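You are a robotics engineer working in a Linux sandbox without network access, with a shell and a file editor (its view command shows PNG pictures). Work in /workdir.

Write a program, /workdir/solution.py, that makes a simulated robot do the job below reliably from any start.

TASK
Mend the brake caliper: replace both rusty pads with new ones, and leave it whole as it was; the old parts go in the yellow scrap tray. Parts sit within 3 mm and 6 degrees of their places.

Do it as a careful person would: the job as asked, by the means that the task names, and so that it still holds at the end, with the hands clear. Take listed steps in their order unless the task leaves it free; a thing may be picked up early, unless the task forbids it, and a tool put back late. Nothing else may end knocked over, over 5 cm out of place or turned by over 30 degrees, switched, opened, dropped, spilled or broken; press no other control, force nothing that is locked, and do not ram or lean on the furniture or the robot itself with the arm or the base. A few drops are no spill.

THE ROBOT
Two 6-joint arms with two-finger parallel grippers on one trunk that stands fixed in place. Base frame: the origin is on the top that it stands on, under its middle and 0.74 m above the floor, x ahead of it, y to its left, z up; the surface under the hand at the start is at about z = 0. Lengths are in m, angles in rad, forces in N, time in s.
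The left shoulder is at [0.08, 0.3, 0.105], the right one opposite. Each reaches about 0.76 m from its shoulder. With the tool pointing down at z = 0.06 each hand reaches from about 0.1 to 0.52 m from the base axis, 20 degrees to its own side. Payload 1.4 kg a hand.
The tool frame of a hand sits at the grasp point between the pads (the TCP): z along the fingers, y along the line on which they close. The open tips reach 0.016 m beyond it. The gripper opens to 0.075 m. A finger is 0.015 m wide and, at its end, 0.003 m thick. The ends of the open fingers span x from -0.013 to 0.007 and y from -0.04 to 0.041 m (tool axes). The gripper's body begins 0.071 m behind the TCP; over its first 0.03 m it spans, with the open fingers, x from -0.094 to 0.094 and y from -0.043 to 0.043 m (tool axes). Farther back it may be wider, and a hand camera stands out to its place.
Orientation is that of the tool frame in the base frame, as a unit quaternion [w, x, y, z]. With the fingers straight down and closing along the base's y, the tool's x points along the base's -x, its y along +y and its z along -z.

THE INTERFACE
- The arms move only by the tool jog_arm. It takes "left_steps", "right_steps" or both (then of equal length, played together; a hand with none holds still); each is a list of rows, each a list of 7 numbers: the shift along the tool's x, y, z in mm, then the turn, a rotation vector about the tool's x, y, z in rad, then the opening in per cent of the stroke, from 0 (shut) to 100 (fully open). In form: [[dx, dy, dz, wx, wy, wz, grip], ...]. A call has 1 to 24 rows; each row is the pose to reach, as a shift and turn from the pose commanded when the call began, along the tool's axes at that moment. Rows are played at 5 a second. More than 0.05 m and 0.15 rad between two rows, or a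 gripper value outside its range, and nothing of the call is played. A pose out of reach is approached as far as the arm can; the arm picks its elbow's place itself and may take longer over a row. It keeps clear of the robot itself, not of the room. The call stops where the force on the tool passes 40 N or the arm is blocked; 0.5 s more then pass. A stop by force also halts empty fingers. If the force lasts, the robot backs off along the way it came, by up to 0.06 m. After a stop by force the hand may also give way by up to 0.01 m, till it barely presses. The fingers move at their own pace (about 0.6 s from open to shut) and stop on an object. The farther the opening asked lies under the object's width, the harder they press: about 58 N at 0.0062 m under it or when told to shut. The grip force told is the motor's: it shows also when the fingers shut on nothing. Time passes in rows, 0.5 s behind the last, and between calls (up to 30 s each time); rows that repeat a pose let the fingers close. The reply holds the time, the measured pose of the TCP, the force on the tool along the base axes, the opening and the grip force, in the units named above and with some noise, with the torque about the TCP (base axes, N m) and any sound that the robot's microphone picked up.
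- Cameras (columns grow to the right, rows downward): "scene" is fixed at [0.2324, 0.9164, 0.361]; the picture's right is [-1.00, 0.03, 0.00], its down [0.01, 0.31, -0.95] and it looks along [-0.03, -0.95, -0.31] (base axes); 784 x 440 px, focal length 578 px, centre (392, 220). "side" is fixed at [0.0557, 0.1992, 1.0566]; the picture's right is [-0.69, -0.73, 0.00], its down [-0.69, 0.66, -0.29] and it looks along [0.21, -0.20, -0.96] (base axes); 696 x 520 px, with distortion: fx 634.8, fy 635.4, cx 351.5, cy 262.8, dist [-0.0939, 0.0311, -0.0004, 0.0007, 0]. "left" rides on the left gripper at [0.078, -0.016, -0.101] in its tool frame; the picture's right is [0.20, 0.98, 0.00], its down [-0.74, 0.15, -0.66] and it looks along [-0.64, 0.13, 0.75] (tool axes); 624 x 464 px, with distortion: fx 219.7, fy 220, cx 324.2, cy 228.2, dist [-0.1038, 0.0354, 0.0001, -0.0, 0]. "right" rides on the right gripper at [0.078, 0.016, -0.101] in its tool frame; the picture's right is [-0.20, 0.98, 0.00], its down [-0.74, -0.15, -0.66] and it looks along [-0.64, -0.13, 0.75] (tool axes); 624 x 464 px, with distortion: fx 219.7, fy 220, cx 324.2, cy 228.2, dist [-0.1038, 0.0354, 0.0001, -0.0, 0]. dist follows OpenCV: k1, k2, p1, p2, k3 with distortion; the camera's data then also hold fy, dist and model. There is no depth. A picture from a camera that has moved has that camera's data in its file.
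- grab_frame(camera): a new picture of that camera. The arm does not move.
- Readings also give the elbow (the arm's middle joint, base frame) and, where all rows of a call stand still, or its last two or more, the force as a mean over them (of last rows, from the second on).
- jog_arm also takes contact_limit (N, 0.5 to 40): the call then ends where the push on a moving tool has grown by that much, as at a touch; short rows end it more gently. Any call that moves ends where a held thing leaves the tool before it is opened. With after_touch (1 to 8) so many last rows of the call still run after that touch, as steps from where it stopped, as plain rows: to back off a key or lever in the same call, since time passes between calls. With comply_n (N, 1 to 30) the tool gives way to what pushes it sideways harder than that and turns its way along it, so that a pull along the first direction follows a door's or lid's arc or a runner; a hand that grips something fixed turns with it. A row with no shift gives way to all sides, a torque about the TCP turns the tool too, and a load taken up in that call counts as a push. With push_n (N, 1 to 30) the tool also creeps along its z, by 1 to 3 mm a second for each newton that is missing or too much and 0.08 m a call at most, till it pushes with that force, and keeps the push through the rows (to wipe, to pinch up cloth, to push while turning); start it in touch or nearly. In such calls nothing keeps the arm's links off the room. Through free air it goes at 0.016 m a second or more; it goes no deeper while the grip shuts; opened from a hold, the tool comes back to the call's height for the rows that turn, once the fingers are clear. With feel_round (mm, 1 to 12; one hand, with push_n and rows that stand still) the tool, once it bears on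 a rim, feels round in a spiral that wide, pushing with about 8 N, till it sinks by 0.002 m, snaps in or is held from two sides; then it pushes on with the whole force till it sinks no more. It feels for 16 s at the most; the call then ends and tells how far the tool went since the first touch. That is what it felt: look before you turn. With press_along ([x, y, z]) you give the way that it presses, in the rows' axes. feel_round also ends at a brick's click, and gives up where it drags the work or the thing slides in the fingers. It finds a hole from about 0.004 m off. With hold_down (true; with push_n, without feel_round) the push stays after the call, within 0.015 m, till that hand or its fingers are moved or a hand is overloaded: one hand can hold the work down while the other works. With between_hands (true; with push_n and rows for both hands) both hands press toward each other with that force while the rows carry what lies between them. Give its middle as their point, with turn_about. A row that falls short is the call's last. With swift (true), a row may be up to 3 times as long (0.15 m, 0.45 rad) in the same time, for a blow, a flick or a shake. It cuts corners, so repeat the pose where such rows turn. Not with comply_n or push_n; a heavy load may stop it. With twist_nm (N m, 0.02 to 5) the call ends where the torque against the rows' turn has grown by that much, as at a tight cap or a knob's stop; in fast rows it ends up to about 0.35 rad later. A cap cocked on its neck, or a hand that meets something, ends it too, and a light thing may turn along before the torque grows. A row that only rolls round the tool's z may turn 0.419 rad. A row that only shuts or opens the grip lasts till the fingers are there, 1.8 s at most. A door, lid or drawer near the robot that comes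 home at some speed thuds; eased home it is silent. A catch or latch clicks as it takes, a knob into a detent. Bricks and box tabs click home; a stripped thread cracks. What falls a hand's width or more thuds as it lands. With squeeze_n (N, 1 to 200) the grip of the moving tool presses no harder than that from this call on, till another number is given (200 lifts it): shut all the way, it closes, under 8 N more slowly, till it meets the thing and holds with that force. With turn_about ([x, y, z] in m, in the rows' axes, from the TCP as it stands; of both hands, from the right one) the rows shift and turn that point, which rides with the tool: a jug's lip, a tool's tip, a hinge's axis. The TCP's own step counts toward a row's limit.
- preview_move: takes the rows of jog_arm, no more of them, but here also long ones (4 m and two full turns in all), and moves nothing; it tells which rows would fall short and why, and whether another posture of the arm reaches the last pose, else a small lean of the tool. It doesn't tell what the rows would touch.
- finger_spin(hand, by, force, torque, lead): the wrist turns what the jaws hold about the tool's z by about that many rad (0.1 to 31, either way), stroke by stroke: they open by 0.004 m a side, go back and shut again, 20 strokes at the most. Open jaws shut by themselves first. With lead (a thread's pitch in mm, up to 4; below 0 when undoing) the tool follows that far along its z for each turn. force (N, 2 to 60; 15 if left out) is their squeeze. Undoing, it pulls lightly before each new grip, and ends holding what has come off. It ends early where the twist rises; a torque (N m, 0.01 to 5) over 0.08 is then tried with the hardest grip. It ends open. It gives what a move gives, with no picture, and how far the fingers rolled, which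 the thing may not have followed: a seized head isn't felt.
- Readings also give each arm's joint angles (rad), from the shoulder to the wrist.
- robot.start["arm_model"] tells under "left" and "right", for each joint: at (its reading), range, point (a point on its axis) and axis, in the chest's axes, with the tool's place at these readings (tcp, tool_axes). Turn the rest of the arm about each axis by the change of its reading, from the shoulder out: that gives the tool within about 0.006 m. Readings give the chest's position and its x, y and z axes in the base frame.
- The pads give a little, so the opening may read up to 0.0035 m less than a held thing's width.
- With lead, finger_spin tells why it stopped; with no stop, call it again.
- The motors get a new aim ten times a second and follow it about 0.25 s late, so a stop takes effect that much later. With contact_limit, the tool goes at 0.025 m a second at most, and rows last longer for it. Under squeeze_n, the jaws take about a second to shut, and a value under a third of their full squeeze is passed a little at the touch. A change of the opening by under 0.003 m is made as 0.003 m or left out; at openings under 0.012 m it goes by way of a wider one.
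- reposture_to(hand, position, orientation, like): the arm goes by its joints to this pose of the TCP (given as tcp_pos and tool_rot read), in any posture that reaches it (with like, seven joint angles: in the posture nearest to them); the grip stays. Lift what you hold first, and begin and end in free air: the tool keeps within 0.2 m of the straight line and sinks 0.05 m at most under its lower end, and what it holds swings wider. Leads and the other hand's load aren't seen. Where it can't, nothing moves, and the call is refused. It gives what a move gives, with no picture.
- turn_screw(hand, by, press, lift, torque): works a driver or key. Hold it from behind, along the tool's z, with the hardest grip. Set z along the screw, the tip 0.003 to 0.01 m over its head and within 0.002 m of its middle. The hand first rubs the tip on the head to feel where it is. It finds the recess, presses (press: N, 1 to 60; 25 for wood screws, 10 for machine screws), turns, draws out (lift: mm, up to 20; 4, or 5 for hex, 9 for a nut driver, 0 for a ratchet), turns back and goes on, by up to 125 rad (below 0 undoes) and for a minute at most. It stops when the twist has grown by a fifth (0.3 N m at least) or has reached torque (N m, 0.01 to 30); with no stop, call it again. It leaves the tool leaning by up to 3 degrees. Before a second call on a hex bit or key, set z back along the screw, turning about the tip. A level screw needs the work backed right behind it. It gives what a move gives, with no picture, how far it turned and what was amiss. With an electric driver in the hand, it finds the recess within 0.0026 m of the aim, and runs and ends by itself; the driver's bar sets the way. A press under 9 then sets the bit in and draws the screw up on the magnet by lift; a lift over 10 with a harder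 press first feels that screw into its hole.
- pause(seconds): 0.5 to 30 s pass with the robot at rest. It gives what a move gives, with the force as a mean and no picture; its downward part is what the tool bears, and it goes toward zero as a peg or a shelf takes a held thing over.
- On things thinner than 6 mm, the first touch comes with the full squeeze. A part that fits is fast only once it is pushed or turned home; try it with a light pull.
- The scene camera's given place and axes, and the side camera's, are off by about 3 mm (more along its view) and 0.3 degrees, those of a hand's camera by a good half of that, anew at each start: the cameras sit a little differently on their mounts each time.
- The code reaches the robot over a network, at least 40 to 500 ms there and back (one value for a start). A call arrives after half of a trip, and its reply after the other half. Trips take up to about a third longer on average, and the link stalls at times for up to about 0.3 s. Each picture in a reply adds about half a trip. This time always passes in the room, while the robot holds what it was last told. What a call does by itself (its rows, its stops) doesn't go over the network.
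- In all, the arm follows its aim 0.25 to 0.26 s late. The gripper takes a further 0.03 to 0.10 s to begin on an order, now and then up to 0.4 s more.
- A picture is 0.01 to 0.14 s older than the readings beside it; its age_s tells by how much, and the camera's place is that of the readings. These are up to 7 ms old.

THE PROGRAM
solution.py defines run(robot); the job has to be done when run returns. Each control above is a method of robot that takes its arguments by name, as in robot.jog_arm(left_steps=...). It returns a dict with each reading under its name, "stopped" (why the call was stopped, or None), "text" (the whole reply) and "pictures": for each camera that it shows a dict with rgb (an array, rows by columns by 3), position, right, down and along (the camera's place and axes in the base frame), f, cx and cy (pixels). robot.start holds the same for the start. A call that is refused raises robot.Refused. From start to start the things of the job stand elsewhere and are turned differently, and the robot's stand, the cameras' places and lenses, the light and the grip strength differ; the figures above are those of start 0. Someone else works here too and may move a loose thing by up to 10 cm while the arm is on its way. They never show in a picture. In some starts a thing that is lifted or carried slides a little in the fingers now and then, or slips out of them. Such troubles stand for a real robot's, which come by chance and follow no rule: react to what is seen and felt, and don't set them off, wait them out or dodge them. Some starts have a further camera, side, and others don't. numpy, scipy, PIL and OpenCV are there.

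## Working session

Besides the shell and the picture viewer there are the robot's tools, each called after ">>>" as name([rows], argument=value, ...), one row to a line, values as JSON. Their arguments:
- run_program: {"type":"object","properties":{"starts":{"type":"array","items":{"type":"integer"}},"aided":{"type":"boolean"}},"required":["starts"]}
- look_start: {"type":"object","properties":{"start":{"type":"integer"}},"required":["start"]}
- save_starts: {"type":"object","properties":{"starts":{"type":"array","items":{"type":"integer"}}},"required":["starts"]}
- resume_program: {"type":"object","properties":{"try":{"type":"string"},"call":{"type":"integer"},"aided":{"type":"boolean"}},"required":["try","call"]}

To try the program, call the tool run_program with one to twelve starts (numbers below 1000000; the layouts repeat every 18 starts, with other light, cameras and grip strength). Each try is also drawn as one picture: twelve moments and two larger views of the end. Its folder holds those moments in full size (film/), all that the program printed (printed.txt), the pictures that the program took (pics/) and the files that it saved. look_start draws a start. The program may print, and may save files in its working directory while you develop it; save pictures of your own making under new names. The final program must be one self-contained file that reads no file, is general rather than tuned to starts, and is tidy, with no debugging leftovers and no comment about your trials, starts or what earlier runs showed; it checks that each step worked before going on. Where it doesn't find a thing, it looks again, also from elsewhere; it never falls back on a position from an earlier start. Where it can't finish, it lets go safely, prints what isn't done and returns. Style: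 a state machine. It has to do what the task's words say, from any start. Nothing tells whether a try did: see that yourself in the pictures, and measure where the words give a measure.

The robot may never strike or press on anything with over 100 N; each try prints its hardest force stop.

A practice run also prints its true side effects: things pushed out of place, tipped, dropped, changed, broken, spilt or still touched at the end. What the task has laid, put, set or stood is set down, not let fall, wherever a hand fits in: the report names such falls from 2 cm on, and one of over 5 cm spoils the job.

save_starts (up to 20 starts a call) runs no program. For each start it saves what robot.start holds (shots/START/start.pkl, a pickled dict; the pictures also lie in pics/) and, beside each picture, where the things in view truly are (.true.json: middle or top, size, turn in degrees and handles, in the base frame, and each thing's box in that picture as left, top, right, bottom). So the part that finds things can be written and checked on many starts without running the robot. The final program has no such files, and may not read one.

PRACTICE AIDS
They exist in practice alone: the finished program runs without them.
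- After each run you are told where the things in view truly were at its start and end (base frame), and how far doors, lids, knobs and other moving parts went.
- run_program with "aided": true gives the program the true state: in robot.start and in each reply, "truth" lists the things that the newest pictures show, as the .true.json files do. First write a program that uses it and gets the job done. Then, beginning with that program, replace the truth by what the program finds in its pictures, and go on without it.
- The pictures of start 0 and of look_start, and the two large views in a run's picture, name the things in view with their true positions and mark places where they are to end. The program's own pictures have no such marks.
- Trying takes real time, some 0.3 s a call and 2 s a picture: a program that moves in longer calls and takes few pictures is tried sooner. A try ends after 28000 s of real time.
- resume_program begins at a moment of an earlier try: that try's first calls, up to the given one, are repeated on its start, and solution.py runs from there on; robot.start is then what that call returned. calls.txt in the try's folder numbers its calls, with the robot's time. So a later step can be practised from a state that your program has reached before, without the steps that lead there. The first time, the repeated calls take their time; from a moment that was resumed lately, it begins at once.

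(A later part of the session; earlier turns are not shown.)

```bash
cd /workdir && cat src/c_vision.py src/d_arm.py
```

```text
# ---------------------------------------------------------------------------- vision
# Poses are in the camera's frame here; a scene is a list of (body, pose).

Fit = namedtuple('Fit', 'pose quality count information')
OWN_FACES = 10000


class View:
    """A picture with its lens and the colour features of its pixels."""

    def __init__(self, picture):
        self.image = picture['rgb'].astype(np.float32) / 255
        self.size = np.array(self.image.shape[1::-1])
        self.lens = np.array([[picture['f'], 0, picture['cx'] - .5],
                              [0, picture.get('fy', picture['f']), picture['cy'] - .5], [0, 0, 1]])
        self.distortion = np.array(picture.get('dist', np.zeros(5)), float)
        soft = cv2.GaussianBlur(self.image, (0, 0), .6) + .03
        r, g, b = cv2.split(soft)
        self.features = np.dstack([(r - g) / (r + g), (g - b) / (g + b), np.log(soft.max(2))])
        like = np.dstack([np.exp(-.5 * (((self.features - colour) / spread) ** 2).sum(2)) / spread.prod() ** .5
                          for colour, spread in zip(COLOUR, SPREAD)])
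        self.classes = like / (like.max(2, keepdims=True) + .05)

    def project(self, points):
        x = points[..., :2] / np.maximum(points[..., 2:], 1)
        r2 = np.minimum((x ** 2).sum(-1, keepdims=True), 6)
        k1, k2, p1, p2, k3 = self.distortion
        x = (x * (1 + r2 * (k1 + r2 * (k2 + r2 * k3)))
             + 2 * x[..., :1] * x[..., 1:] * [p1, p2] + (r2 + 2 * x ** 2) * [p2, p1])
        return x * self.lens.diagonal()[:2] + self.lens[:2, 2]

    def rays(self, pixels):
        x = cv2.undistortPointsIter(np.asarray(pixels, float).reshape(-1, 1, 2), self.lens, self.distortion,
                                    None, None, (cv2.TERM_CRITERIA_COUNT, 20, 0)).reshape(-1, 2)
        return np.c_[x, np.ones(len(x))]

    def shows(self, pixels, margin=3):
        return ((pixels > margin) & (pixels < self.size - 1 - margin)).all(-1)

    def likeness(self, points, materials):
        """How well the picture shows these materials at the points (any leading axes), from 0 to 1."""
        pixels = self.project(points)
        column, row = np.moveaxis(np.clip(pixels + .5, 0, self.size - 1).astype(int), -1, 0)
        weights = np.bincount(materials)[materials] ** -.5
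        return np.where(self.shows(pixels, 0), self.classes[row, column, materials], .3) @ weights / weights.sum()


def cast(scene, rays):
    """Depth, material and face number of what each ray meets first."""
    depth, material, face = np.full(len(rays), np.inf), np.full(len(rays), TABLE), np.full(len(rays), -1)
    for number, (body, frame) in enumerate(scene):
        d, m, f = body.cast(frame, rays)
        nearer = d < depth
        depth[nearer], material[nearer], face[nearer] = d[nearer], m[nearer], f[nearer] + OWN_FACES * number
    return depth, material, face


def visible_edges(view, body, frame, others):
    """The body's edge points in sight, their pixels and normals, and the materials on either side."""
    scene = [(body, frame)] + others
    points, sight = apply(frame, body.points), body.points - inverse(frame)[:3, 3]
    front_a, front_b = (body.normals_a * sight).sum(1) < 0, (body.normals_b * sight).sum(1) < 0
    sharp = (body.normals_a * body.normals_b).sum(1) < .88
    pixels = view.project(points)
    keep = np.flatnonzero(((front_a != front_b) | (front_a & sharp)) & view.shows(pixels) & (points[:, 2] > 20))
    keep = keep[cast(scene, points[keep] / points[keep, 2:])[0] > points[keep, 2] - .4]
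    if len(keep) < 10:
        return None
    pixels = pixels[keep]
    tangents = view.project(points[keep] + .1 * body.directions[keep] @ frame[:3, :3].T) - pixels
    normals = tangents[:, ::-1] * [1, -1] / (np.linalg.norm(tangents, axis=1, keepdims=True) + 1e-12)
    _, material, face = cast(scene, view.rays(np.vstack([pixels - 1.5 * normals, pixels + 1.5 * normals])))
    material, face = material.reshape(2, -1).T, face.reshape(2, -1).T
    real = (face[:, 0] != face[:, 1]) & (material < HAND).all(1)
    return (body.points[keep][real], pixels[real], normals[real], material[real]) if real.sum() >= 10 else None


def find_steps(view, pixels, normals, materials, reach):
    """Per edge point: the way along its normal to the step in colour, its strength, and if two materials meet."""
    ways = np.arange(-reach - 1, reach + 1.01, .5)
    lines = pixels[:, None] + ways[:, None] * normals[:, None]
    grids = [(lines + side * normals[:, None, ::-1] * [1, -1]).astype(np.float32) for side in (-1, 0, 1)]
    features, colours = (sum(cv2.remap(image, grid, None, cv2.INTER_LINEAR, borderMode=cv2.BORDER_REPLICATE)
                             for grid in grids) / 3 for image in (view.features, view.image))
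    ways = ways[2:-2]
    size = np.linalg.norm(colours[:, 3:-1] - colours[:, 1:-3], axis=2)
    scale = np.array([1, 1, .25])
    wanted = (COLOUR[materials[:, 1]] - COLOUR[materials[:, 0]]) * scale
    contrast = np.linalg.norm(wanted, axis=1, keepdims=True)
    agreement = np.einsum('nkc,nc->nk', (features[:, 4:] - features[:, :-4]) * scale, wanted / (contrast + 1e-9))
    distinct = contrast > .15
    score = np.where(distinct, np.sqrt(np.maximum(agreement, 0) * size), size / 2)
    rows = np.arange(len(pixels))
    best = (score * np.exp(-.5 * (ways / (.9 * reach)) ** 2)).argmax(1)
    for climb in (True, True, False):
        best = np.clip(best, 1, len(ways) - 2)
        before, peak, after = around = np.stack([size[rows, best + k] for k in (-1, 0, 1)])
        if climb:
            best += around.argmax(0) - 1
    way = ways[best] + .25 * np.clip((after - before) / np.maximum(2 * peak - before - after, 1e-6), -1, 1)
    strength = np.clip((score[rows, best] - .015) / .06, 0, 1) * (peak >= np.maximum(before, after))
    return way, strength, distinct[:, 0]


def centred_offset(body, frame, origin):
    """The offset between two poses of a body, taken at its middle."""
    return offset(frame @ at(*body.middle), origin @ at(*body.middle))


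def fit(view, body, frame, others, expected, covariance, reaches=(8, 5, 3, 2, 2)):
    """Move a body from frame until its edges lie on the picture's, held near `expected` by the covariance."""
    prior = np.linalg.inv(covariance)
    for reach in reaches:
        edges = visible_edges(view, body, frame, others)
        if edges is None:
            return Fit(frame, 0., 0, np.zeros((6, 6)))
        local, pixels, normals, materials = edges
        way, strength, distinct = find_steps(view, pixels, normals, materials, reach)
        strength = strength * np.where(distinct, 1, .5 if reach <= 3 else 0)
        goals = pixels + way[:, None] * normals
        for step in range(4):
            points, centre = apply(frame, local), apply(frame, body.middle)
            pixels = view.project(points)
            misses = ((goals - pixels) * normals).sum(1)
            slopes = np.stack([((view.project(points + .01 * axis) - pixels) * normals).sum(1) / .01
                               for axis in np.eye(3)], 1)
            slopes = np.hstack([slopes, np.cross(points - centre, slopes)])
            tolerance = max(.5, .4 * reach / (1 + step))
            weighted = slopes.T * strength / (1 + (misses / tolerance) ** 2) ** 2 / (4 * tolerance) ** 2
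            information = weighted @ slopes
            change = np.linalg.solve(information + prior,
                                     weighted @ misses - prior @ centred_offset(body, frame, expected))
            frame = nudged(frame @ at(*body.middle), change) @ at(*-body.middle)
    matched = (np.abs(misses) < 1) & (strength > .2)
    return Fit(frame, matched[distinct].sum() / max(distinct.sum(), 10), matched.sum(), information)


def template(view, body, frame, others, rim=True, samples=500):
    """Points and materials of the body's surface in sight, and of a rim of its background."""
    corners = view.project(apply(frame, body.corners))
    border = .12 * np.ptp(corners, axis=0)
    low, high = np.maximum(corners.min(0) - border, 0), np.minimum(corners.max(0) + border, view.size - 1)
    if (high - low).min() < 4:
        return None
    pitch = max(1., np.sqrt((high - low).prod() / samples))
    columns, rows = np.meshgrid(np.arange(low[0], high[0], pitch), np.arange(low[1], high[1], pitch))
    rays = view.rays(np.c_[columns.ravel(), rows.ravel()])
    depth, material, face = cast([(body, frame)] + others, rays)
    own = (face >= 0) & (face < OWN_FACES)
    if own.sum() < 15:
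        return None
    grown = cv2.dilate(own.reshape(rows.shape).astype(np.uint8), np.ones((5, 5))).ravel() > 0
    around = grown & (face < 0) & rim
    depth[around] = np.median(depth[own])
    keep = own | around
    return rays[keep] * depth[keep, None], material[keep]


def search(view, body, guesses, shifts, others, rim=True):
    """Each guess with the shift that matches the picture's colours best, as (likeness, pose), best first."""
    found = []
    for guess in guesses:
        pattern = template(view, body, guess, others, rim)
        if pattern is not None:
            scores = view.likeness(pattern[0] + shifts[:, None], pattern[1])
            found.append((scores.max(), at(*shifts[scores.argmax()]) @ guess))
    return sorted(found, key=lambda entry: -entry[0])


class Fall:
    """Finds a part that has fallen and may rest any way round, on the table or on other things.

    A pose counts by how much of the picture it explains better than the known scene does without it.
    """

    def __init__(self, view, camera, body, others):
        self.view, self.camera, self.body, self.others = view, camera, body, others
        self.points, self.normals, self.materials = body.skin(600)
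        self.random = np.random.default_rng(0)
        columns, rows = np.meshgrid(*(np.arange(.5, size, 2) for size in view.size))
        self.depth, behind = (cv2.resize(layer.reshape(rows.shape).astype(np.float32), tuple(view.size), None, 0, 0, 0)
                              for layer in cast(others, view.rays(np.dstack([columns, rows])))[:2])
        known = np.take_along_axis(view.classes, behind.astype(int)[..., None], 2)
        self.gain = (view.classes - known) / (view.classes + known + .2)

    def relief(self, corner):
        """Heights of the known things, every 2 mm over a square that begins at this corner."""
        above = inverse(at(*corner, 9000, roll=180)) @ self.camera
        x, y = np.meshgrid(np.arange(0, 320, 2), np.arange(0, 320, 2), indexing='ij')
        scene = [(body, above @ frame) for body, frame in self.others if HAND not in body.materials and body is not PIN]
        return 9000 - cast(scene, np.dstack([x, -y, 0 * x + 9000]).reshape(-1, 3) / 9000)[0].clip(max=9000).reshape(x.shape)

    def drop(self, frames, corner, relief):
        """Lower the part from these poses until it touches; returns how much of the picture each explains."""
        points = self.points @ frames[:, :3, :3].swapaxes(1, 2) + frames[:, None, :3, 3]
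        x, y = np.moveaxis(np.clip((points[..., :2] - corner) / 2, 0, len(relief) - 1).astype(int), -1, 0)
        frames[:, 2, 3] += (relief[x, y] - points[..., 2]).max(1)
        seen = (inverse(self.camera) @ frames).swapaxes(1, 2)
        points = self.points @ seen[:, :3, :3] + seen[:, 3:, :3]
        size = -((self.normals @ seen[:, :3, :3]) * points).sum(2) / (points ** 2).sum(2) ** 1.5
        pixels = self.view.project(points)
        column, row = np.moveaxis(np.clip(pixels + .5, 0, self.view.size - 1).astype(int), -1, 0)
        shown = self.view.shows(pixels, 0) & (size > 0) & (points[..., 2] < self.depth[row, column] + 4)
        return (size * shown * self.gain[row, column, self.materials]).sum(1)

    def shaken(self, frames, shift, turn):
        """The poses, each moved at random about the part's middle."""
        middles, frames = frames[:, :3, :3] @ self.body.middle + frames[:, :3, 3], frames.copy()
        turns = Rotation.from_rotvec(self.random.normal(size=middles.shape) * np.radians(turn)).as_matrix()
        frames[:, :3, :3] = turns @ frames[:, :3, :3]
        frames[:, :3, 3] = middles + self.random.normal(size=middles.shape) * shift - frames[:, :3, :3] @ self.body.middle
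        return frames

    def poses(self, spot, rests):
        """Distinct poses in line of sight with a spot on the table, as (score, pose), best first."""
        corner = np.array(spot) - 160
        relief, sight = self.relief(corner), self.camera[:3, 3] - (*spot, self.body.middle[2])
        frames = np.array([at(*spot + sight[:2] / sight[2] * height, yaw=yaw) @ rest
                           for height in (-25, 0, 0, 60) for yaw in range(0, 360, 10) for rest in rests])
        frames = self.shaken(np.repeat(frames, 3000 // len(frames), axis=0), self.body.radius / 4, 12)
        frames = frames[np.argsort(-self.drop(frames, corner, relief))[:48]]
        for scale in np.geomspace(1, .15, 10):
            trials = np.stack([frames] + [self.shaken(frames, 5 * scale, 9 * scale) for _ in range(15)], 1)
            scores = self.drop(trials.reshape(-1, 4, 4), corner, relief).reshape(len(frames), -1)
            frames = trials[np.arange(len(frames)), scores.argmax(1)]
        found = []
        for score, frame in sorted(zip(scores.max(1), frames), key=lambda entry: -entry[0]):
            if all(angle(frame, other) > 25 or distance(frame, other) > 25 for _, other in found):
                found.append((score, frame))
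        return found


def grid(span, pitch):
    """Level shifts within a square."""
    steps = np.arange(-(span // pitch), span // pitch + 1) * pitch
    return np.array([[x, y, 0.] for x in steps for y in steps])


# ------------------------------------------------------------------------------ arms

STROKE = 75.
CRUISE, CARRY = 135, 175    # heights of the tool on its way when it is empty and when it carries something
JOINT_STIFFNESS = np.array([130, 130, 130, 12.5, 12.5, 12.5]) * 1000  # N mm per rad


class Trouble(Exception):
    """A step did not work."""


def falls_short(text, row):
    """Whether the robot's reply names this row among those that it cannot reach."""
    return f' {row} (row ' in text


class Belief:
    """Kalman filter over all that is estimated. Each subject has six numbers and a method to correct them."""

    def __init__(self):
        self.slots, self.covariance = {}, np.zeros((0, 0))

    def loosen(self, subject, keep, spreads):
        """Keep this share of what is known about a subject, and add fresh doubt."""
        if subject not in self.slots:
            self.slots[subject] = slice(len(self.covariance), len(self.covariance) + 6)
            self.covariance = np.pad(self.covariance, (0, 6))
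        slot = self.slots[subject]
        self.covariance[slot] *= np.reshape(keep, (-1, 1))
        self.covariance[:, slot] *= keep
        self.covariance[slot, slot] += np.diag(spreads ** 2)

    def predict(self, dependence):
        """Covariance of a pose that depends on these subjects, and the gain that traces a change back to them."""
        slopes = np.zeros((6, len(self.covariance)))
        for subject, matrix in dependence.items():
            slopes[:, self.slots[subject]] = matrix
        covariance = slopes @ self.covariance @ slopes.T
        return covariance, np.linalg.solve(covariance, slopes @ self.covariance).T

    def correct(self, change):
        for subject, slot in self.slots.items():
            subject.correct(change[slot])

    def sharpen(self, covariance, gain, information):
        self.covariance -= gain @ (covariance - np.linalg.inv(np.linalg.inv(covariance) + information)) @ gain.T
        self.covariance = (self.covariance + self.covariance.T) / 2


class JointOffsets:
    """By how much the joints truly stand off their readings."""

    def __init__(self, belief, degrees):
        self.angles, self.spreads = np.zeros(6), np.radians(degrees)
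        belief.loosen(self, 0, self.spreads)

    def correct(self, change):
        self.angles += change


class Arm:
    """One arm. Its goals and its `pose` are true poses: the joint offsets are allowed for."""

    def __init__(self, robot, side, belief):
        self.robot, self.side, self.belief = robot, side, belief
        model, chest = robot.start['arm_model'][side], np.array(robot.start['chest position'])
        self.used = np.flatnonzero(np.linalg.norm(model['axis'], axis=1) > .5)
        self.rest, self.limits = np.array(model['at'])[self.used], np.array(model['range'])[self.used]
        self.pivots = (np.array(model['point'])[self.used] + chest) * 1000
        self.axes = np.array([model['axis'][k] / np.linalg.norm(model['axis'][k]) for k in self.used])
        self.rest_tool = pose(nearest_rotation(model['tool_axes']), (np.array(model['tcp']) + chest) * 1000)
        self.wrist = apply(inverse(self.rest_tool), self.pivots[5]
                           + self.axes[5] * (self.axes[5] @ (self.pivots[4] - self.pivots[5])))
        self.sign = sign = 1 if side == 'left' else -1
        self.mount = pose(nearest_rotation([[.2025 * sign, .9793, 0], [-.7388, .1525 * sign, -.6564],
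                                            [-.6428, .1332 * sign, .7544]]), (77.7, -16 * sign, -101.4))
        self.away = tool_at((200, 490 * sign, 170), 55 * sign, 20)
        self.lasting, self.play = JointOffsets(belief, [1.5, 1.5, 1.5, 2, 2, 3.5]), JointOffsets(belief, [.3] * 6)
        self.read(robot.start)
        self.command, self.opening, self.trim = self.reading, self.width, np.zeros(6)
        self.joints_at_look = self.joints
        self.load = None    # the opening at which it has gripped something

    def read(self, reply):
        w, x, y, z = reply[self.side + '_tool_rot']
        self.reading = pose(Rotation.from_quat([x, y, z, w]).as_matrix(),
                            np.array(reply[self.side + '_tcp_pos']) * 1000)
        self.joints = np.array(reply[self.side + '_joint angles'])[self.used]
        self.width = reply[self.side + '_grip_width'] * 1000
        self.heard = str(reply.get('heard') or '')
        self.reply = reply  #D

    @property
    def offsets(self):
        return self.lasting.angles + self.play.angles

    @property
    def pose(self):
        return self.chain(self.joints + self.offsets)[0] @ inverse(self.chain(self.joints)[0]) @ self.reading

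    @property
    def camera(self):
        return self.pose @ self.mount

    def chain(self, joints):
        """The tool's pose, and each joint's pivot and axis."""
        frame, pivots, axes = np.eye(4), [], []
        for pivot, axis, change in zip(self.pivots, self.axes, joints - self.rest):
            pivots.append(apply(frame, pivot))
            axes.append(frame[:3, :3] @ axis)
            turned = rotation(axis * change)
            frame = frame @ pose(turned, pivot - turned @ pivot)
        return frame @ self.rest_tool, np.array(pivots), np.array(axes)

    def jacobian(self, joints, point):
        _, pivots, axes = self.chain(joints)
        return np.vstack([np.cross(axes, point - pivots).T, axes.T])

    def posture(self, tools):
        """Joint angles, but for a constant, of one or many tool poses; NaN where a pose is out of reach."""
        def in_plane(points):
            return np.hypot(*(points - self.pivots[0]).T[:2]) - 1j * points.T[2]

        wrist = tools[..., :3, :3] @ self.wrist + tools[..., :3, 3]
        yaw = np.arctan2(*(wrist - self.pivots[0]).T[1::-1])
        x, y, z = (tools[..., 0, :3] + 1j * tools[..., 1, :3]).T * np.exp(-1j * yaw)
        pitch = np.arctan2(-tools[..., 2, 2], z.real)
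        shoulder, elbow, knuckle = in_plane(self.pivots[1:4])
        upper, fore = abs(elbow - shoulder), abs(knuckle - elbow)
        rest_wrist = in_plane(apply(self.rest_tool, self.wrist))
        rest_pitch = np.angle(in_plane(self.pivots[5]) - rest_wrist)
        span = in_plane(wrist) - (rest_wrist - knuckle) * np.exp(1j * (pitch - rest_pitch)) - shoulder
        cosine = (abs(span) ** 2 - upper ** 2 - fore ** 2) / (2 * upper * fore)
        bend = np.arccos(np.where(abs(cosine) <= 1, cosine, np.nan))
        lift = np.angle(span) - np.arctan2(fore * np.sin(bend), upper + fore * np.cos(bend))
        return np.stack([-self.sign * yaw, lift, bend, pitch - lift - bend,
                         self.sign * np.arcsin(z.imag), -self.sign * np.arctan2(x.imag, y.imag)], -1)

    def solve(self, tools):
        """True joint angles for one or many tool poses."""
        return self.rest + self.posture(tools) - self.posture(self.rest_tool)

    def margin(self, tools):
        """Degrees left at these poses to the nearest joint limit, or to a nearly straight elbow."""
        joints = self.solve(tools) - self.offsets
        gaps = np.minimum(joints - self.limits[:, 0], self.limits[:, 1] - joints).min(-1)
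        return np.nan_to_num(np.degrees(np.minimum(gaps, joints[..., 2] - .8)), nan=-90)

    def give(self, direction):
        """Millimetres that the tool gives way for each newton along this direction."""
        arms = direction @ self.jacobian(self.joints, self.reading[:3, 3])[:3]
        return (arms ** 2 / JOINT_STIFFNESS).sum()

    def aim(self, goal, force=(0, 0, 0), leeway=.005):
        """The pose to command so that the tool comes to rest at the goal while it presses with this force."""
        joints = self.solve(goal)
        if np.isnan(joints).any():
            raise Trouble(f'the {self.side} hand cannot reach a place')
        wind_up = np.asarray(force) @ self.jacobian(joints, goal[:3, 3])[:3] / JOINT_STIFFNESS
        joints = joints - self.offsets + wind_up
        return self.chain(np.clip(joints, self.limits[:, 0] + leeway, self.limits[:, 1] - leeway))[0]

    def rows(self, targets):
        """The rows for these poses; their turns run on past half a turn without a jump."""
        rows, turn = [], np.zeros(3)
        for step in inverse(self.command) @ np.array(targets):
            short = turn_of(step)
            long = short * (1 - 2 * np.pi / max(np.linalg.norm(short), 1e-9))
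            turn = short if np.linalg.norm(short - turn) <= np.linalg.norm(long - turn) else long
            rows.append([*step[:3, 3].tolist(), *turn.tolist(), float(np.clip(self.opening / STROKE * 100, 0, 100))])
        return {self.side + '_steps': rows}

    def send(self, targets, step=30., turn=.12, **options):
        """Command these poses one after the other, along straight lines."""
        path, last = [], self.command
        for target in targets:
            way = offset(target, last)
            count = int(max(np.linalg.norm(way[:3]) / step, np.linalg.norm(way[3:]) / turn)) + 1
            path += [nudged(last, way * k / count) for k in range(1, count)] + [target]
            last = target
        for stretch in (path[first:first + 22] for first in range(0, len(path), 22)):
            lead = inverse(self.reading) @ self.command
            reply = self.robot.jog_arm(**self.rows(stretch), **options)
            self.read(reply)
            self.command = (self.reading if reply['stopped'] else
                            self.reading @ lead if falls_short(reply['text'], len(stretch)) else stretch[-1])
            if self.load and (self.width < .8 * self.load - 1 or 'left the tool' in str(reply['stopped'])):
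                self.load, self.opening = None, self.load + 14
                raise Trouble(f'something slipped out of the {self.side} hand')
            if reply['stopped']:
                raise Trouble(f'the {self.side} hand was stopped: {reply["stopped"]}')

    def glide(self, *goals, force=(0, 0, 0)):
        """Go slowly and straight through goals nearby."""
        self.send([nudged(self.aim(goal, force), self.trim) for goal in goals], 12., .06)

    def settle(self, goal, within=.5, tries=3):
        """In free air, work off what the soft joints fall short of the goal."""
        for _ in range(tries):
            miss = offset(goal, self.pose)
            if np.abs(miss[:3]).max() < within and np.abs(miss[3:]).max() < .01 * within + .002:
                break
            wanted = offset(self.command, self.aim(goal)) + .7 * miss
            self.trim = np.clip(wanted, [-8] * 3 + [-.04] * 3, [8] * 3 + [.04] * 3)
            self.glide(goal)

    def route(self, goal, height):
        """Commands that lead up to a height, across, and down to the goal."""
        start, end = (at(z=max(0, height - frame[2, 3])) @ frame for frame in (self.pose, goal))
        first, last = self.solve(start), self.solve(end)
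        if np.isnan(first + last).any():
            raise Trouble(f'the {self.side} hand cannot reach a place')
        count = int(max(distance(start, end) / 28, np.abs(last - first).max() / .1)) + 1
        across = [pose(self.chain(first + (last - first) * k)[0][:3, :3], (start + (end - start) * k)[:3, 3])
                  for k in np.linspace(0, 1, count + 1)]
        return [self.aim(frame, leeway=.05) for frame in across] + [self.aim(goal)]

    def reaches(self, goal):
        """Whether the robot's own body leaves the way to a goal free."""
        route = self.route(goal, CRUISE)
        route = route[:-1:len(route) // 23 + 1] + route[-1:]
        text = self.robot.preview_move(**self.rows(route))['text']
        log('preview', self.side, goal[:3, 3].round(), len(route), text[:150]) if 'fall short' in text else 0  #D
        return not falls_short(text, len(route)) and "robot's body" not in text

    def travel(self, goal, height=CRUISE):
        self.trim = np.zeros(6)
        self.send(self.route(goal, height), 32., .14)
        if distance(self.reading, self.command) > 12 or angle(self.reading, self.command) > 4:
            log('RESYNC', self.side, offset(self.reading, self.command))  #D
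            self.command = self.reading
            self.glide(goal)

    def set_opening(self, opening, **options):
        self.opening = opening
        self.send([self.command] * 3, **options)

    def look(self):
        """A new picture. The joints' play is the less certain the farther they have turned since the last one."""
        keep = .9 * np.exp(-np.abs(self.joints - self.joints_at_look) / .15)
        self.play.angles *= keep
        self.belief.loosen(self.play, keep, np.sqrt(1 - keep ** 2) * self.play.spreads)
        self.joints_at_look = self.joints
        return View(self.robot.grab_frame(camera=self.side)['pictures'][self.side])

    def own_parts(self):
        """The hand as its own camera sees it."""
        tool = inverse(self.mount)
        return [(FINGERS[side], tool @ at(y=side * self.width / 2)) for side in SIGNS] + [(PALM, tool)]

    def calibrate(self, view):
        """Find where the camera sits on the hand from the outline of the open fingers."""
        jaws = Body(sum((placed(finger_parts(side, DARK), at(y=side * self.width / 2)) for side in SIGNS), []), 1.5)
        tool = inverse(self.mount)
        covariance = np.diag(in_radians((4, 4, 4, .1, .1, .1)) ** 2)
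        result = fit(view, jaws, tool, [(PALM, tool)], tool, covariance, (8, 6, 4, 3, 2, 2, 2))
        log('calibrate', self.side, result.quality, offset(inverse(result.pose), self.mount)[:3])  #D
        if result.quality > .4:
            self.mount = inverse(result.pose)
        return result.quality > .4
```

```bash
cd /workdir && cat src/e_world.py src/z_debug.py
```

```text
# ------------------------------------------------------------------------- the bench

# How far a thing may be from where it is expected: x, y, z in mm and turns in degrees, along its own axes.
ON_TABLE = (15, 15, .2, .15, .15, 10)
STANDING = (12, 12, .3, .3, 3, 10)
LYING = (15, 15, 3, 4, 4, 12)
IN_SLOT = (1, 1, .4, .5, 2, 1.5)
ON_PADS = (2, 3, 2, 5, 4, 4)
IN_LUG = (4, .4, .4, .01, 2, 1.5)
IN_FINGERS = (1.5, .4, 2, 1, 4, 1)
SLIDING = (.25, .2, 3, .5, 1, .5)
SWINGING = (4, .5, 6, 2, 10, 2)
DRIFT = (.3, .3, .3, .3, .3, .3)
EASY = 25
CLEARLY = .12    # by how much a fit has to be better to count against the expected one
# The ways in which each body can rest on the table: its pose, the turns to try, and its slack.
PAD_RESTS = [(np.eye(4), range(0, 360, 15), STANDING), (at(pitch=-90), range(0, 360, 15), LYING),
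             (at(z=15, pitch=90), range(0, 360, 15), LYING)]
RESTS = {CALIPER: [(np.eye(4), range(-20, 21, 10), ON_TABLE)], TRAY: [(np.eye(4), range(-90, 90, 10), ON_TABLE)],
         HOLDER: [(np.eye(4), range(0, 360, 10), ON_TABLE)], OLD_PAD: PAD_RESTS, NEW_PAD: PAD_RESTS,
         SPRING: [(np.eye(4), range(0, 180, 10), ON_TABLE)], PIN: [(at(z=6.5, pitch=3), range(0, 360, 10), LYING)]}
# Balls that outline the hand and one finger, in the tool frame: x, y, z, radius.
PALM_BALLS = np.array([(85, 0, -108, 26), (45, 0, -118, 18), (-44, 0, -120, 36), (-44, 0, -170, 60), (-108, 0, -167, 42)]
                      + [(x, y, -92, 22) for x in (-75, -40, -5) for y in (-25, 25)], float)
FINGER_BALLS = np.array([(3, 2, 14, 2), (-4, 2, 14, 2), (3, 2, 5, 3), (-11, 2, 5, 3), (1, 3, -5, 4), (-19, 2, -5, 4),
                         (-1, 5, -20, 7), (-16, 4, -20, 7), (-31, 3, -20, 6), (-4, 9, -42, 11), (-27, 7, -42, 11),
                         (-49, 4, -42, 9), (-5, 12, -62, 13), (-75, 4, -64, 10)], float)
# The robot's own mast and shoulders: x, y and z ranges.
ROBOT_BOXES = np.array([[(-60, 50), (-50, 50), (0, 60)], [(-90, 25), (-25, 25), (0, 600)]]
                       + [[(0, 120), (y - 45, y + 45), (0, 160)] for y in (-300, 300)]
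                       + [[(15, 105), (y - 105, y + 105), (0, 6)] for y in (-300, 300)], float)

Guess = namedtuple('Guess', 'place slack parent local pivot', defaults=[np.eye(4)])


class Thing:
    """A body on the bench. It rides with its parent, which is another thing, an arm or nothing."""

    def __init__(self, belief, name, body, material, place='lost', slack=ON_TABLE, parent=None, local=np.eye(4)):
        self.belief, self.name, self.body, self.material = belief, name, body, material
        self.boxes = np.array([np.c_[corners.min(0), corners.max(0)] for corners, _ in body.parts])
        self.is_now(place, slack, parent, local)

    @property
    def pose(self):
        return self.local if self.parent is None else self.parent.pose @ self.local

    @property
    def known(self):
        return self.place != 'lost' and (not isinstance(self.parent, Thing) or self.parent.known)

    def is_now(self, place, slack, parent, local, pivot=np.eye(4)):
        """Note where the thing has got to, and how far it may be off there about a frame of its own."""
        self.place, self.slack, self.parent, self.local, self.pivot = place, in_radians(slack), parent, local, pivot
        self.doubt()

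    def lose(self):
        self.is_now('lost', ON_TABLE, None, self.pose)

    def doubt(self):
        self.belief.loosen(self, 0, self.slack)

    def correct(self, change):
        self.local = self.local @ self.pivot @ nudged(np.eye(4), change) @ inverse(self.pivot)


def centred(body, rest):
    """A resting pose, shifted so that the body's middle is over the origin."""
    return at(*-apply(rest, body.middle)[:2]) @ rest


def box_distance(boxes, points):
    """Distance from each point to the nearest of the boxes."""
    beyond = np.maximum(np.maximum(boxes[:, :, 0] - points[:, None], points[:, None] - boxes[:, :, 1]), 0)
    return np.linalg.norm(beyond, axis=2).min(1)


class Bench:
    """What is known of the things, and the ways of looking at them."""

    def __init__(self, belief):
        self.belief, self.things = belief, []

    def add(self, *description):
        self.things.append(Thing(self.belief, *description))
        return self.things[-1]

    def scene(self, arm, without=()):
        to_camera = inverse(arm.camera)
        return arm.own_parts() + [(thing.body, to_camera @ thing.pose) for thing in self.things
                                  if thing not in without and thing.known]

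    def clearance(self, points, thing):
        """Distance from each point to the robot or to anything known other than this thing."""
        gaps = box_distance(ROBOT_BOXES, points)
        for other in self.things:
            if other is not thing and other.known:
                local = apply(inverse(other.pose), points)
                near = np.linalg.norm(local - other.body.middle, axis=1) < other.body.radius + 70
                gaps[near] = np.minimum(gaps[near], box_distance(other.boxes, local[near]))
        return gaps

    def ease(self, thing, grip, frames, wanted=True):
        """How freely a grip takes the thing at each of these poses, up to EASY; below 0 it cannot.

        It is the least of the joints' margins in degrees and of the gaps round the hand in millimetres,
        where a gap counts for more the nearer it is to the fingertips.
        """
        tools = frames @ grip.pose
        carried = tools.copy()
        carried[:, 2, 3] = CARRY
        margins = [grip.arm.margin(tools), grip.arm.margin(at(z=70) @ tools), grip.arm.margin(carried) + 30]
        ease = np.min(margins, axis=0).clip(max=EASY) * wanted
        fingers = FINGER_BALLS + (0, grip.opening / 2, 0, 0)
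        balls = np.vstack([PALM_BALLS, fingers, fingers * (1, -1, 1, 1)])
        reached = ease > 0
        centres = (np.einsum('nij,bj->nbi', tools[reached, :3, :3], balls[:, :3]) + tools[reached, None, :3, 3])
        centres = centres.reshape(-1, 3)
        gaps = np.minimum(self.clearance(centres, thing), centres[:, 2]).reshape(-1, len(balls)) - balls[:, 3]
        ease[reached] = np.minimum(ease[reached], (gaps * np.maximum(120 / (35 - balls[:, 2]), 1)).min(1))
        return ease

    def free_spots(self, thing, radius, farthest):
        """Poses on the table, upright or lying as now, that leave a thing this much room, and the room to spare."""
        rests = [centred(thing.body, rest) for k, (rest, _, _) in enumerate(RESTS[thing.body])
                 if k == 0 or rest[2, :3] @ thing.pose[2, :3] > .7]
        pitch = 10 + 5 * len(rests) ** 2
        places = np.array([(x, y, 15.) for x in np.arange(110, farthest, pitch) for y in np.arange(-260, 261, pitch)])
        room = self.clearance(places, thing) - radius
        turns = np.array([at(yaw=yaw) @ rest for rest in rests for yaw in range(0, 360, 15)])
        spots = np.vstack([pose(place=(x, y, 0)) @ turns for x, y, _ in places[room > 0]])
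        return spots, np.repeat(room[room > 0] + 2, len(turns))

    @staticmethod
    def lies_in(thing, tray):
        corners = apply(inverse(tray.pose) @ thing.pose, thing.body.corners)
        return tray.known and (np.abs(corners.mean(0) - tray.body.middle) < (62, 82, 30)).all()

    def outline(self, arm, thing):
        """The shape to look for, with the pads that stand in it if it is the holder, and the rest of the scene."""
        contents = [part for part in self.things if part.parent is thing and part.place == 'holder']
        parts = [piece for part in contents for piece in placed(part.body.parts, part.local)]
        return Body(thing.body.parts + parts, 3) if parts else thing.body, self.scene(arm, [thing] + contents)

    def expectation(self, arm, thing, body):
        """How uncertain a thing's pose is in the camera's frame, and the gain for what is learnt about it."""
        centre, dependence, link = apply(thing.pose, body.middle), {}, thing
        while isinstance(link, Thing):
            dependence[link], link = levers(link.pose @ link.pivot, centre), link.parent
        if link is not arm:
            dependence[arm.lasting] = dependence[arm.play] = -arm.jacobian(arm.joints + arm.offsets, centre)
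        to_camera = np.kron(np.eye(2), arm.camera[:3, :3].T)
        return self.belief.predict({subject: to_camera @ matrix for subject, matrix in dependence.items()})

    def measure(self, arm, view, thing, starts=()):
        """Fit a thing to the view, from where it is expected or from other starts."""
        body, others = self.outline(arm, thing)
        covariance, gain = self.expectation(arm, thing, body)
        expected = inverse(arm.camera) @ thing.pose
        reaches = (10, 7, 5, 3, 2, 2) if thing.parent is None else (6, 4, 3, 2, 2)
        result = max((fit(view, body, start, others, expected, covariance, reaches) for start in starts or [expected]),
                     key=lambda found: found.quality)
        self.last = (expected, result, others)  #D
        return result, body, covariance, gain

    def sight(self, arm, view, thing, good=.4, starts=()):
        """Measure a thing and, if the fit is good, learn from it."""
        self.belief.loosen(thing, 1, np.minimum(thing.slack / 4, in_radians(DRIFT)))
        result, body, covariance, gain = self.measure(arm, view, thing, starts)
        note(self, arm, view, thing, *self.last, good)  #D
        if result.quality < good:
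            return False
        for _ in range(3):
            self.belief.correct(gain @ centred_offset(body, result.pose, inverse(arm.camera) @ thing.pose))
        self.belief.sharpen(covariance, gain, result.information / 2)
        return True

    def follow(self, arm, view, thing):
        """Sight a held thing, which may have slid down between the fingers, or else have swung."""
        pivot = inverse(arm.camera) @ thing.pose @ thing.pivot
        starts = [pivot @ at(z=z, pitch=swing) @ inverse(thing.pivot) for swing in (0, -14, 14) for z in (0, 4, 8)]
        self.belief.loosen(thing, 1, in_radians(SLIDING))
        quality = self.measure(arm, view, thing, starts[:3])[0].quality
        if quality < .65:
            covariance = self.belief.covariance.copy()
            self.belief.loosen(thing, 1, in_radians(SWINGING))
            if self.sight(arm, view, thing, max(.4, quality + CLEARLY), starts):
                return True
            self.belief.covariance = covariance
        return self.sight(arm, view, thing, .3, starts[:3])

    def track(self, arm, view, thing, good=.45):
        """Sight a thing; if it fits only so-so where it is expected, search its neighbourhood for a better fit."""
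        quality = self.measure(arm, view, thing)[0].quality
        if quality < good + .2:
            covariance = self.belief.covariance.copy()
            self.belief.loosen(arm.play, 1, arm.play.spreads)
            if thing.body is not CALIPER:
                thing.doubt()
            if self.sight(arm, view, thing, max(good, quality + CLEARLY), self.neighbours(arm, view, thing)):
                return True
            self.belief.covariance = covariance
        return self.sight(arm, view, thing, good)

    def neighbours(self, arm, view, thing):
        """The expected pose of a thing in the view, and those near it that match the colours best."""
        body, others = self.outline(arm, thing)
        span = np.clip(2.5 * np.sqrt(np.linalg.eigvalsh(self.expectation(arm, thing, body)[0][:3, :3])[-1]), 20, 70)
        to_camera, centre = inverse(arm.camera), at(*apply(thing.pose, body.middle))
        guesses = [to_camera @ centre @ at(z=z * span, yaw=yaw) @ inverse(centre) @ thing.pose
                   for yaw in (-7, 0, 7) for z in (-.25, 0, .25)]
        found = search(view, body, guesses, grid(span, span / 10) @ to_camera[:3, :3].T, others)
        return [to_camera @ thing.pose] + [start for _, start in found[:4]]

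    def hot_spots(self, arm, view, thing, near, count):
        """Places on the table, rather near than far, where the view shows most of a thing's colour."""
        pitch, size = 4, thing.body.radius
        x, y = np.meshgrid(np.arange(60, 540, pitch), np.arange(-480, 540, pitch))
        points = apply(inverse(arm.camera), np.c_[x.ravel(), y.ravel(), np.full(x.size, thing.body.middle[2])])
        pixels = view.project(points)
        heat = np.zeros(len(points), np.float32)
        seen = np.flatnonzero(view.shows(pixels) & (points[:, 2] > 30))
        heat[seen] = view.classes[pixels[seen, 1].astype(int), pixels[seen, 0].astype(int), thing.material]
        hot = np.flatnonzero(heat > .3)
        hidden = cast(self.scene(arm, [thing]), points[hot] / points[hot, 2:])[1]
        heat[hot[(hidden == thing.material) | (hidden == HAND)]] = 0
        heat = cv2.GaussianBlur(np.where(heat > .3, heat, 0).reshape(x.shape), (0, 0), size / pitch / 4)
        heat = np.where(heat > .1, heat, 0) / (1 + (np.hypot(x - near[0], y - near[1]) / 200) ** 2)
        spots = []
        while len(spots) < count and heat.max() > 0:
            best = heat.argmax()
            spots.append((x.flat[best], y.flat[best]))
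            heat[np.hypot(x - x.flat[best], y - y.flat[best]) < .8 * size] = 0
        return spots

    def discover(self, arm, view, thing, near):
        """Guesses at where a thing rests on the table, from the colours in the view."""
        to_camera, (whole, others) = inverse(arm.camera), self.outline(arm, thing)
        reach = min(.8 * thing.body.radius, 60)
        shifts = grid(reach, reach / 10) @ to_camera[:3, :3].T
        found = []
        for (x, y), (rest, yaws, slack) in itertools.product(self.hot_spots(arm, view, thing, near, 4), RESTS[thing.body]):
            rest = centred(thing.body, rest)
            guesses = [to_camera @ at(x, y, yaw=yaw) @ rest for yaw in yaws]
            found += [(score, Guess('table', slack, None, arm.camera @ frame, inverse(rest)))
                      for score, frame in search(view, whole, guesses, shifts, others)[:2]]
        found = [(score, guess) for score, guess in sorted(found, key=lambda entry: -entry[0])
                 if self.clearance(apply(guess.local, [thing.body.middle]) + (0, 0, 5), thing)[0] > 3]
        log('discover', thing.name, [(round(float(s), 2), g[3][:3, 3].round(), round(yaw_of(g[3] @ g[4]))) for s, g in found[:3]])  #D
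        return [guess for score, guess in found[:5] if score > .45]

    def identify(self, arm, view, thing, guesses):
        """Take up the guess that fits the view best, if it fits well."""
        qualities = []
        for guess in guesses:
            thing.is_now(*guess)
            result = self.measure(arm, view, thing)[0]
            qualities.append(result.quality * min(result.count / 90, 1) * thing.known)
        log('identify', np.array(qualities))  #D
        if max(qualities, default=0) > .55:
            thing.is_now(*guesses[np.argmax(qualities)])
            if self.sight(arm, view, thing):
                return True
        thing.lose()
        return False

    def is_bare(self, arm, view, centre, radius):
        """Whether the table shows empty round a point, as far as it is in sight."""
        shifts = grid(radius, 4)
        points = apply(inverse(arm.camera), shifts[np.linalg.norm(shifts, axis=1) <= radius] + [*centre[:2], 0])
        free = points[view.shows(view.project(points)) & (cast(self.scene(arm), points / points[:, 2:])[2] < 0)]
        log('bare', len(free) / len(points), view.likeness(free, np.full(len(free), TABLE)) if len(free) else 0)  #D
        return len(free) > .3 * len(points) and view.likeness(free, np.full(len(free), TABLE)) > .75




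import pickle, time
np.set_printoptions(precision=2, suppress=True, linewidth=200)
OUT = open('out.txt', 'w'); NOTES = []; VIEWS = []; T0 = time.process_time()
def log(*a): print(*[round(float(x), 2) if isinstance(x, (float, np.floating)) else x for x in a], file=OUT, flush=True)
def show(e): return '[' + ' '.join(f'{x:.1f}' for x in np.r_[e[:3], np.degrees(e[3:])]) + ']'
_look = Arm.look
def look(self):
    v = _look(self); v.number = len(VIEWS); VIEWS.append(dict(side=self.side, camera=self.camera, width=self.width, mount=self.mount)); return v
Arm.look = look
BODIES = dict(CALIPER=CALIPER, HOLDER=HOLDER, TRAY=TRAY, OLD_PAD=OLD_PAD, NEW_PAD=NEW_PAD, PIN=PIN, SPRING=SPRING, F0=FINGERS[-1], F1=FINGERS[1], PALM=PALM)
def bname(b): return next((k for k, v in BODIES.items() if v is b), None)
def note(bench, arm, view, thing, expected, result, others, good):
    e = offset(arm.camera @ result.pose, arm.camera @ expected)
    t = template(view, thing.body, result.pose, others, False)
    like = view.likeness(*t) if t else -1
    log(f'  #{view.number} n{len(NOTES)} {thing.name} q{result.quality:.2f} n{result.count} l{like:.2f}', show(e), '' if result.quality >= good else 'BAD')
    NOTES.append(dict(view=view.number, name=thing.name, place=thing.place, body=bname(thing.body), pose=result.pose, expected=expected, q=result.quality, others=[(bname(b), T) for b, T in others], camera=arm.camera, d=arm.offsets.copy()))
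LAST = {}
_read = Arm.read
def read(self, reply):
    _read(self, reply); LAST['r'] = reply
    if 'short' in reply.get('text', '') or reply.get('stopped'): log('TEXT', reply['text'].split('_elbow')[-1][:300].replace('\n', ' | '))
    if 'truth' in reply and 'c' not in LAST:
        c = [t for t in things_of(reply) if t['name'] == 'pad spring']
        if c: LAST['c'] = np.array([*c[0]['centre'][:2], 0]) * 1000
Arm.read = read
def things_of(r):
    t = r.get('truth', []); return t['things'] if isinstance(t, dict) else t
def true_things(job, name):
    return [((np.array(t['centre']) * 1000 - LAST.get('c', 0)).round().astype(int).tolist(), t['yaw'], t['tilt']) for t in things_of(LAST['r']) if t['name'] == name]
def true_pin(job, side):
    return [(-c[0] - 8, c[1] - 24 * side, c[2], y + 90, t - 90) for c, y, t in true_things(job, 'pad pin') if abs(c[1] - 24 * side) < 24]
TRUE_NAMES = {'pin': 'pad pin', 'spring': 'pad spring', 'old pad': 'rusty pad', 'new pad': 'new blue pad', 'tray': 'yellow scrap tray', 'holder': 'pad holder', 'caliper': 'x'}
def save(end=True):
    if end: log('cpu', time.process_time() - T0, 'clock', LAST['r'].get('clock'))
    pickle.dump((VIEWS, NOTES), open('log.pkl', 'wb'))
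```

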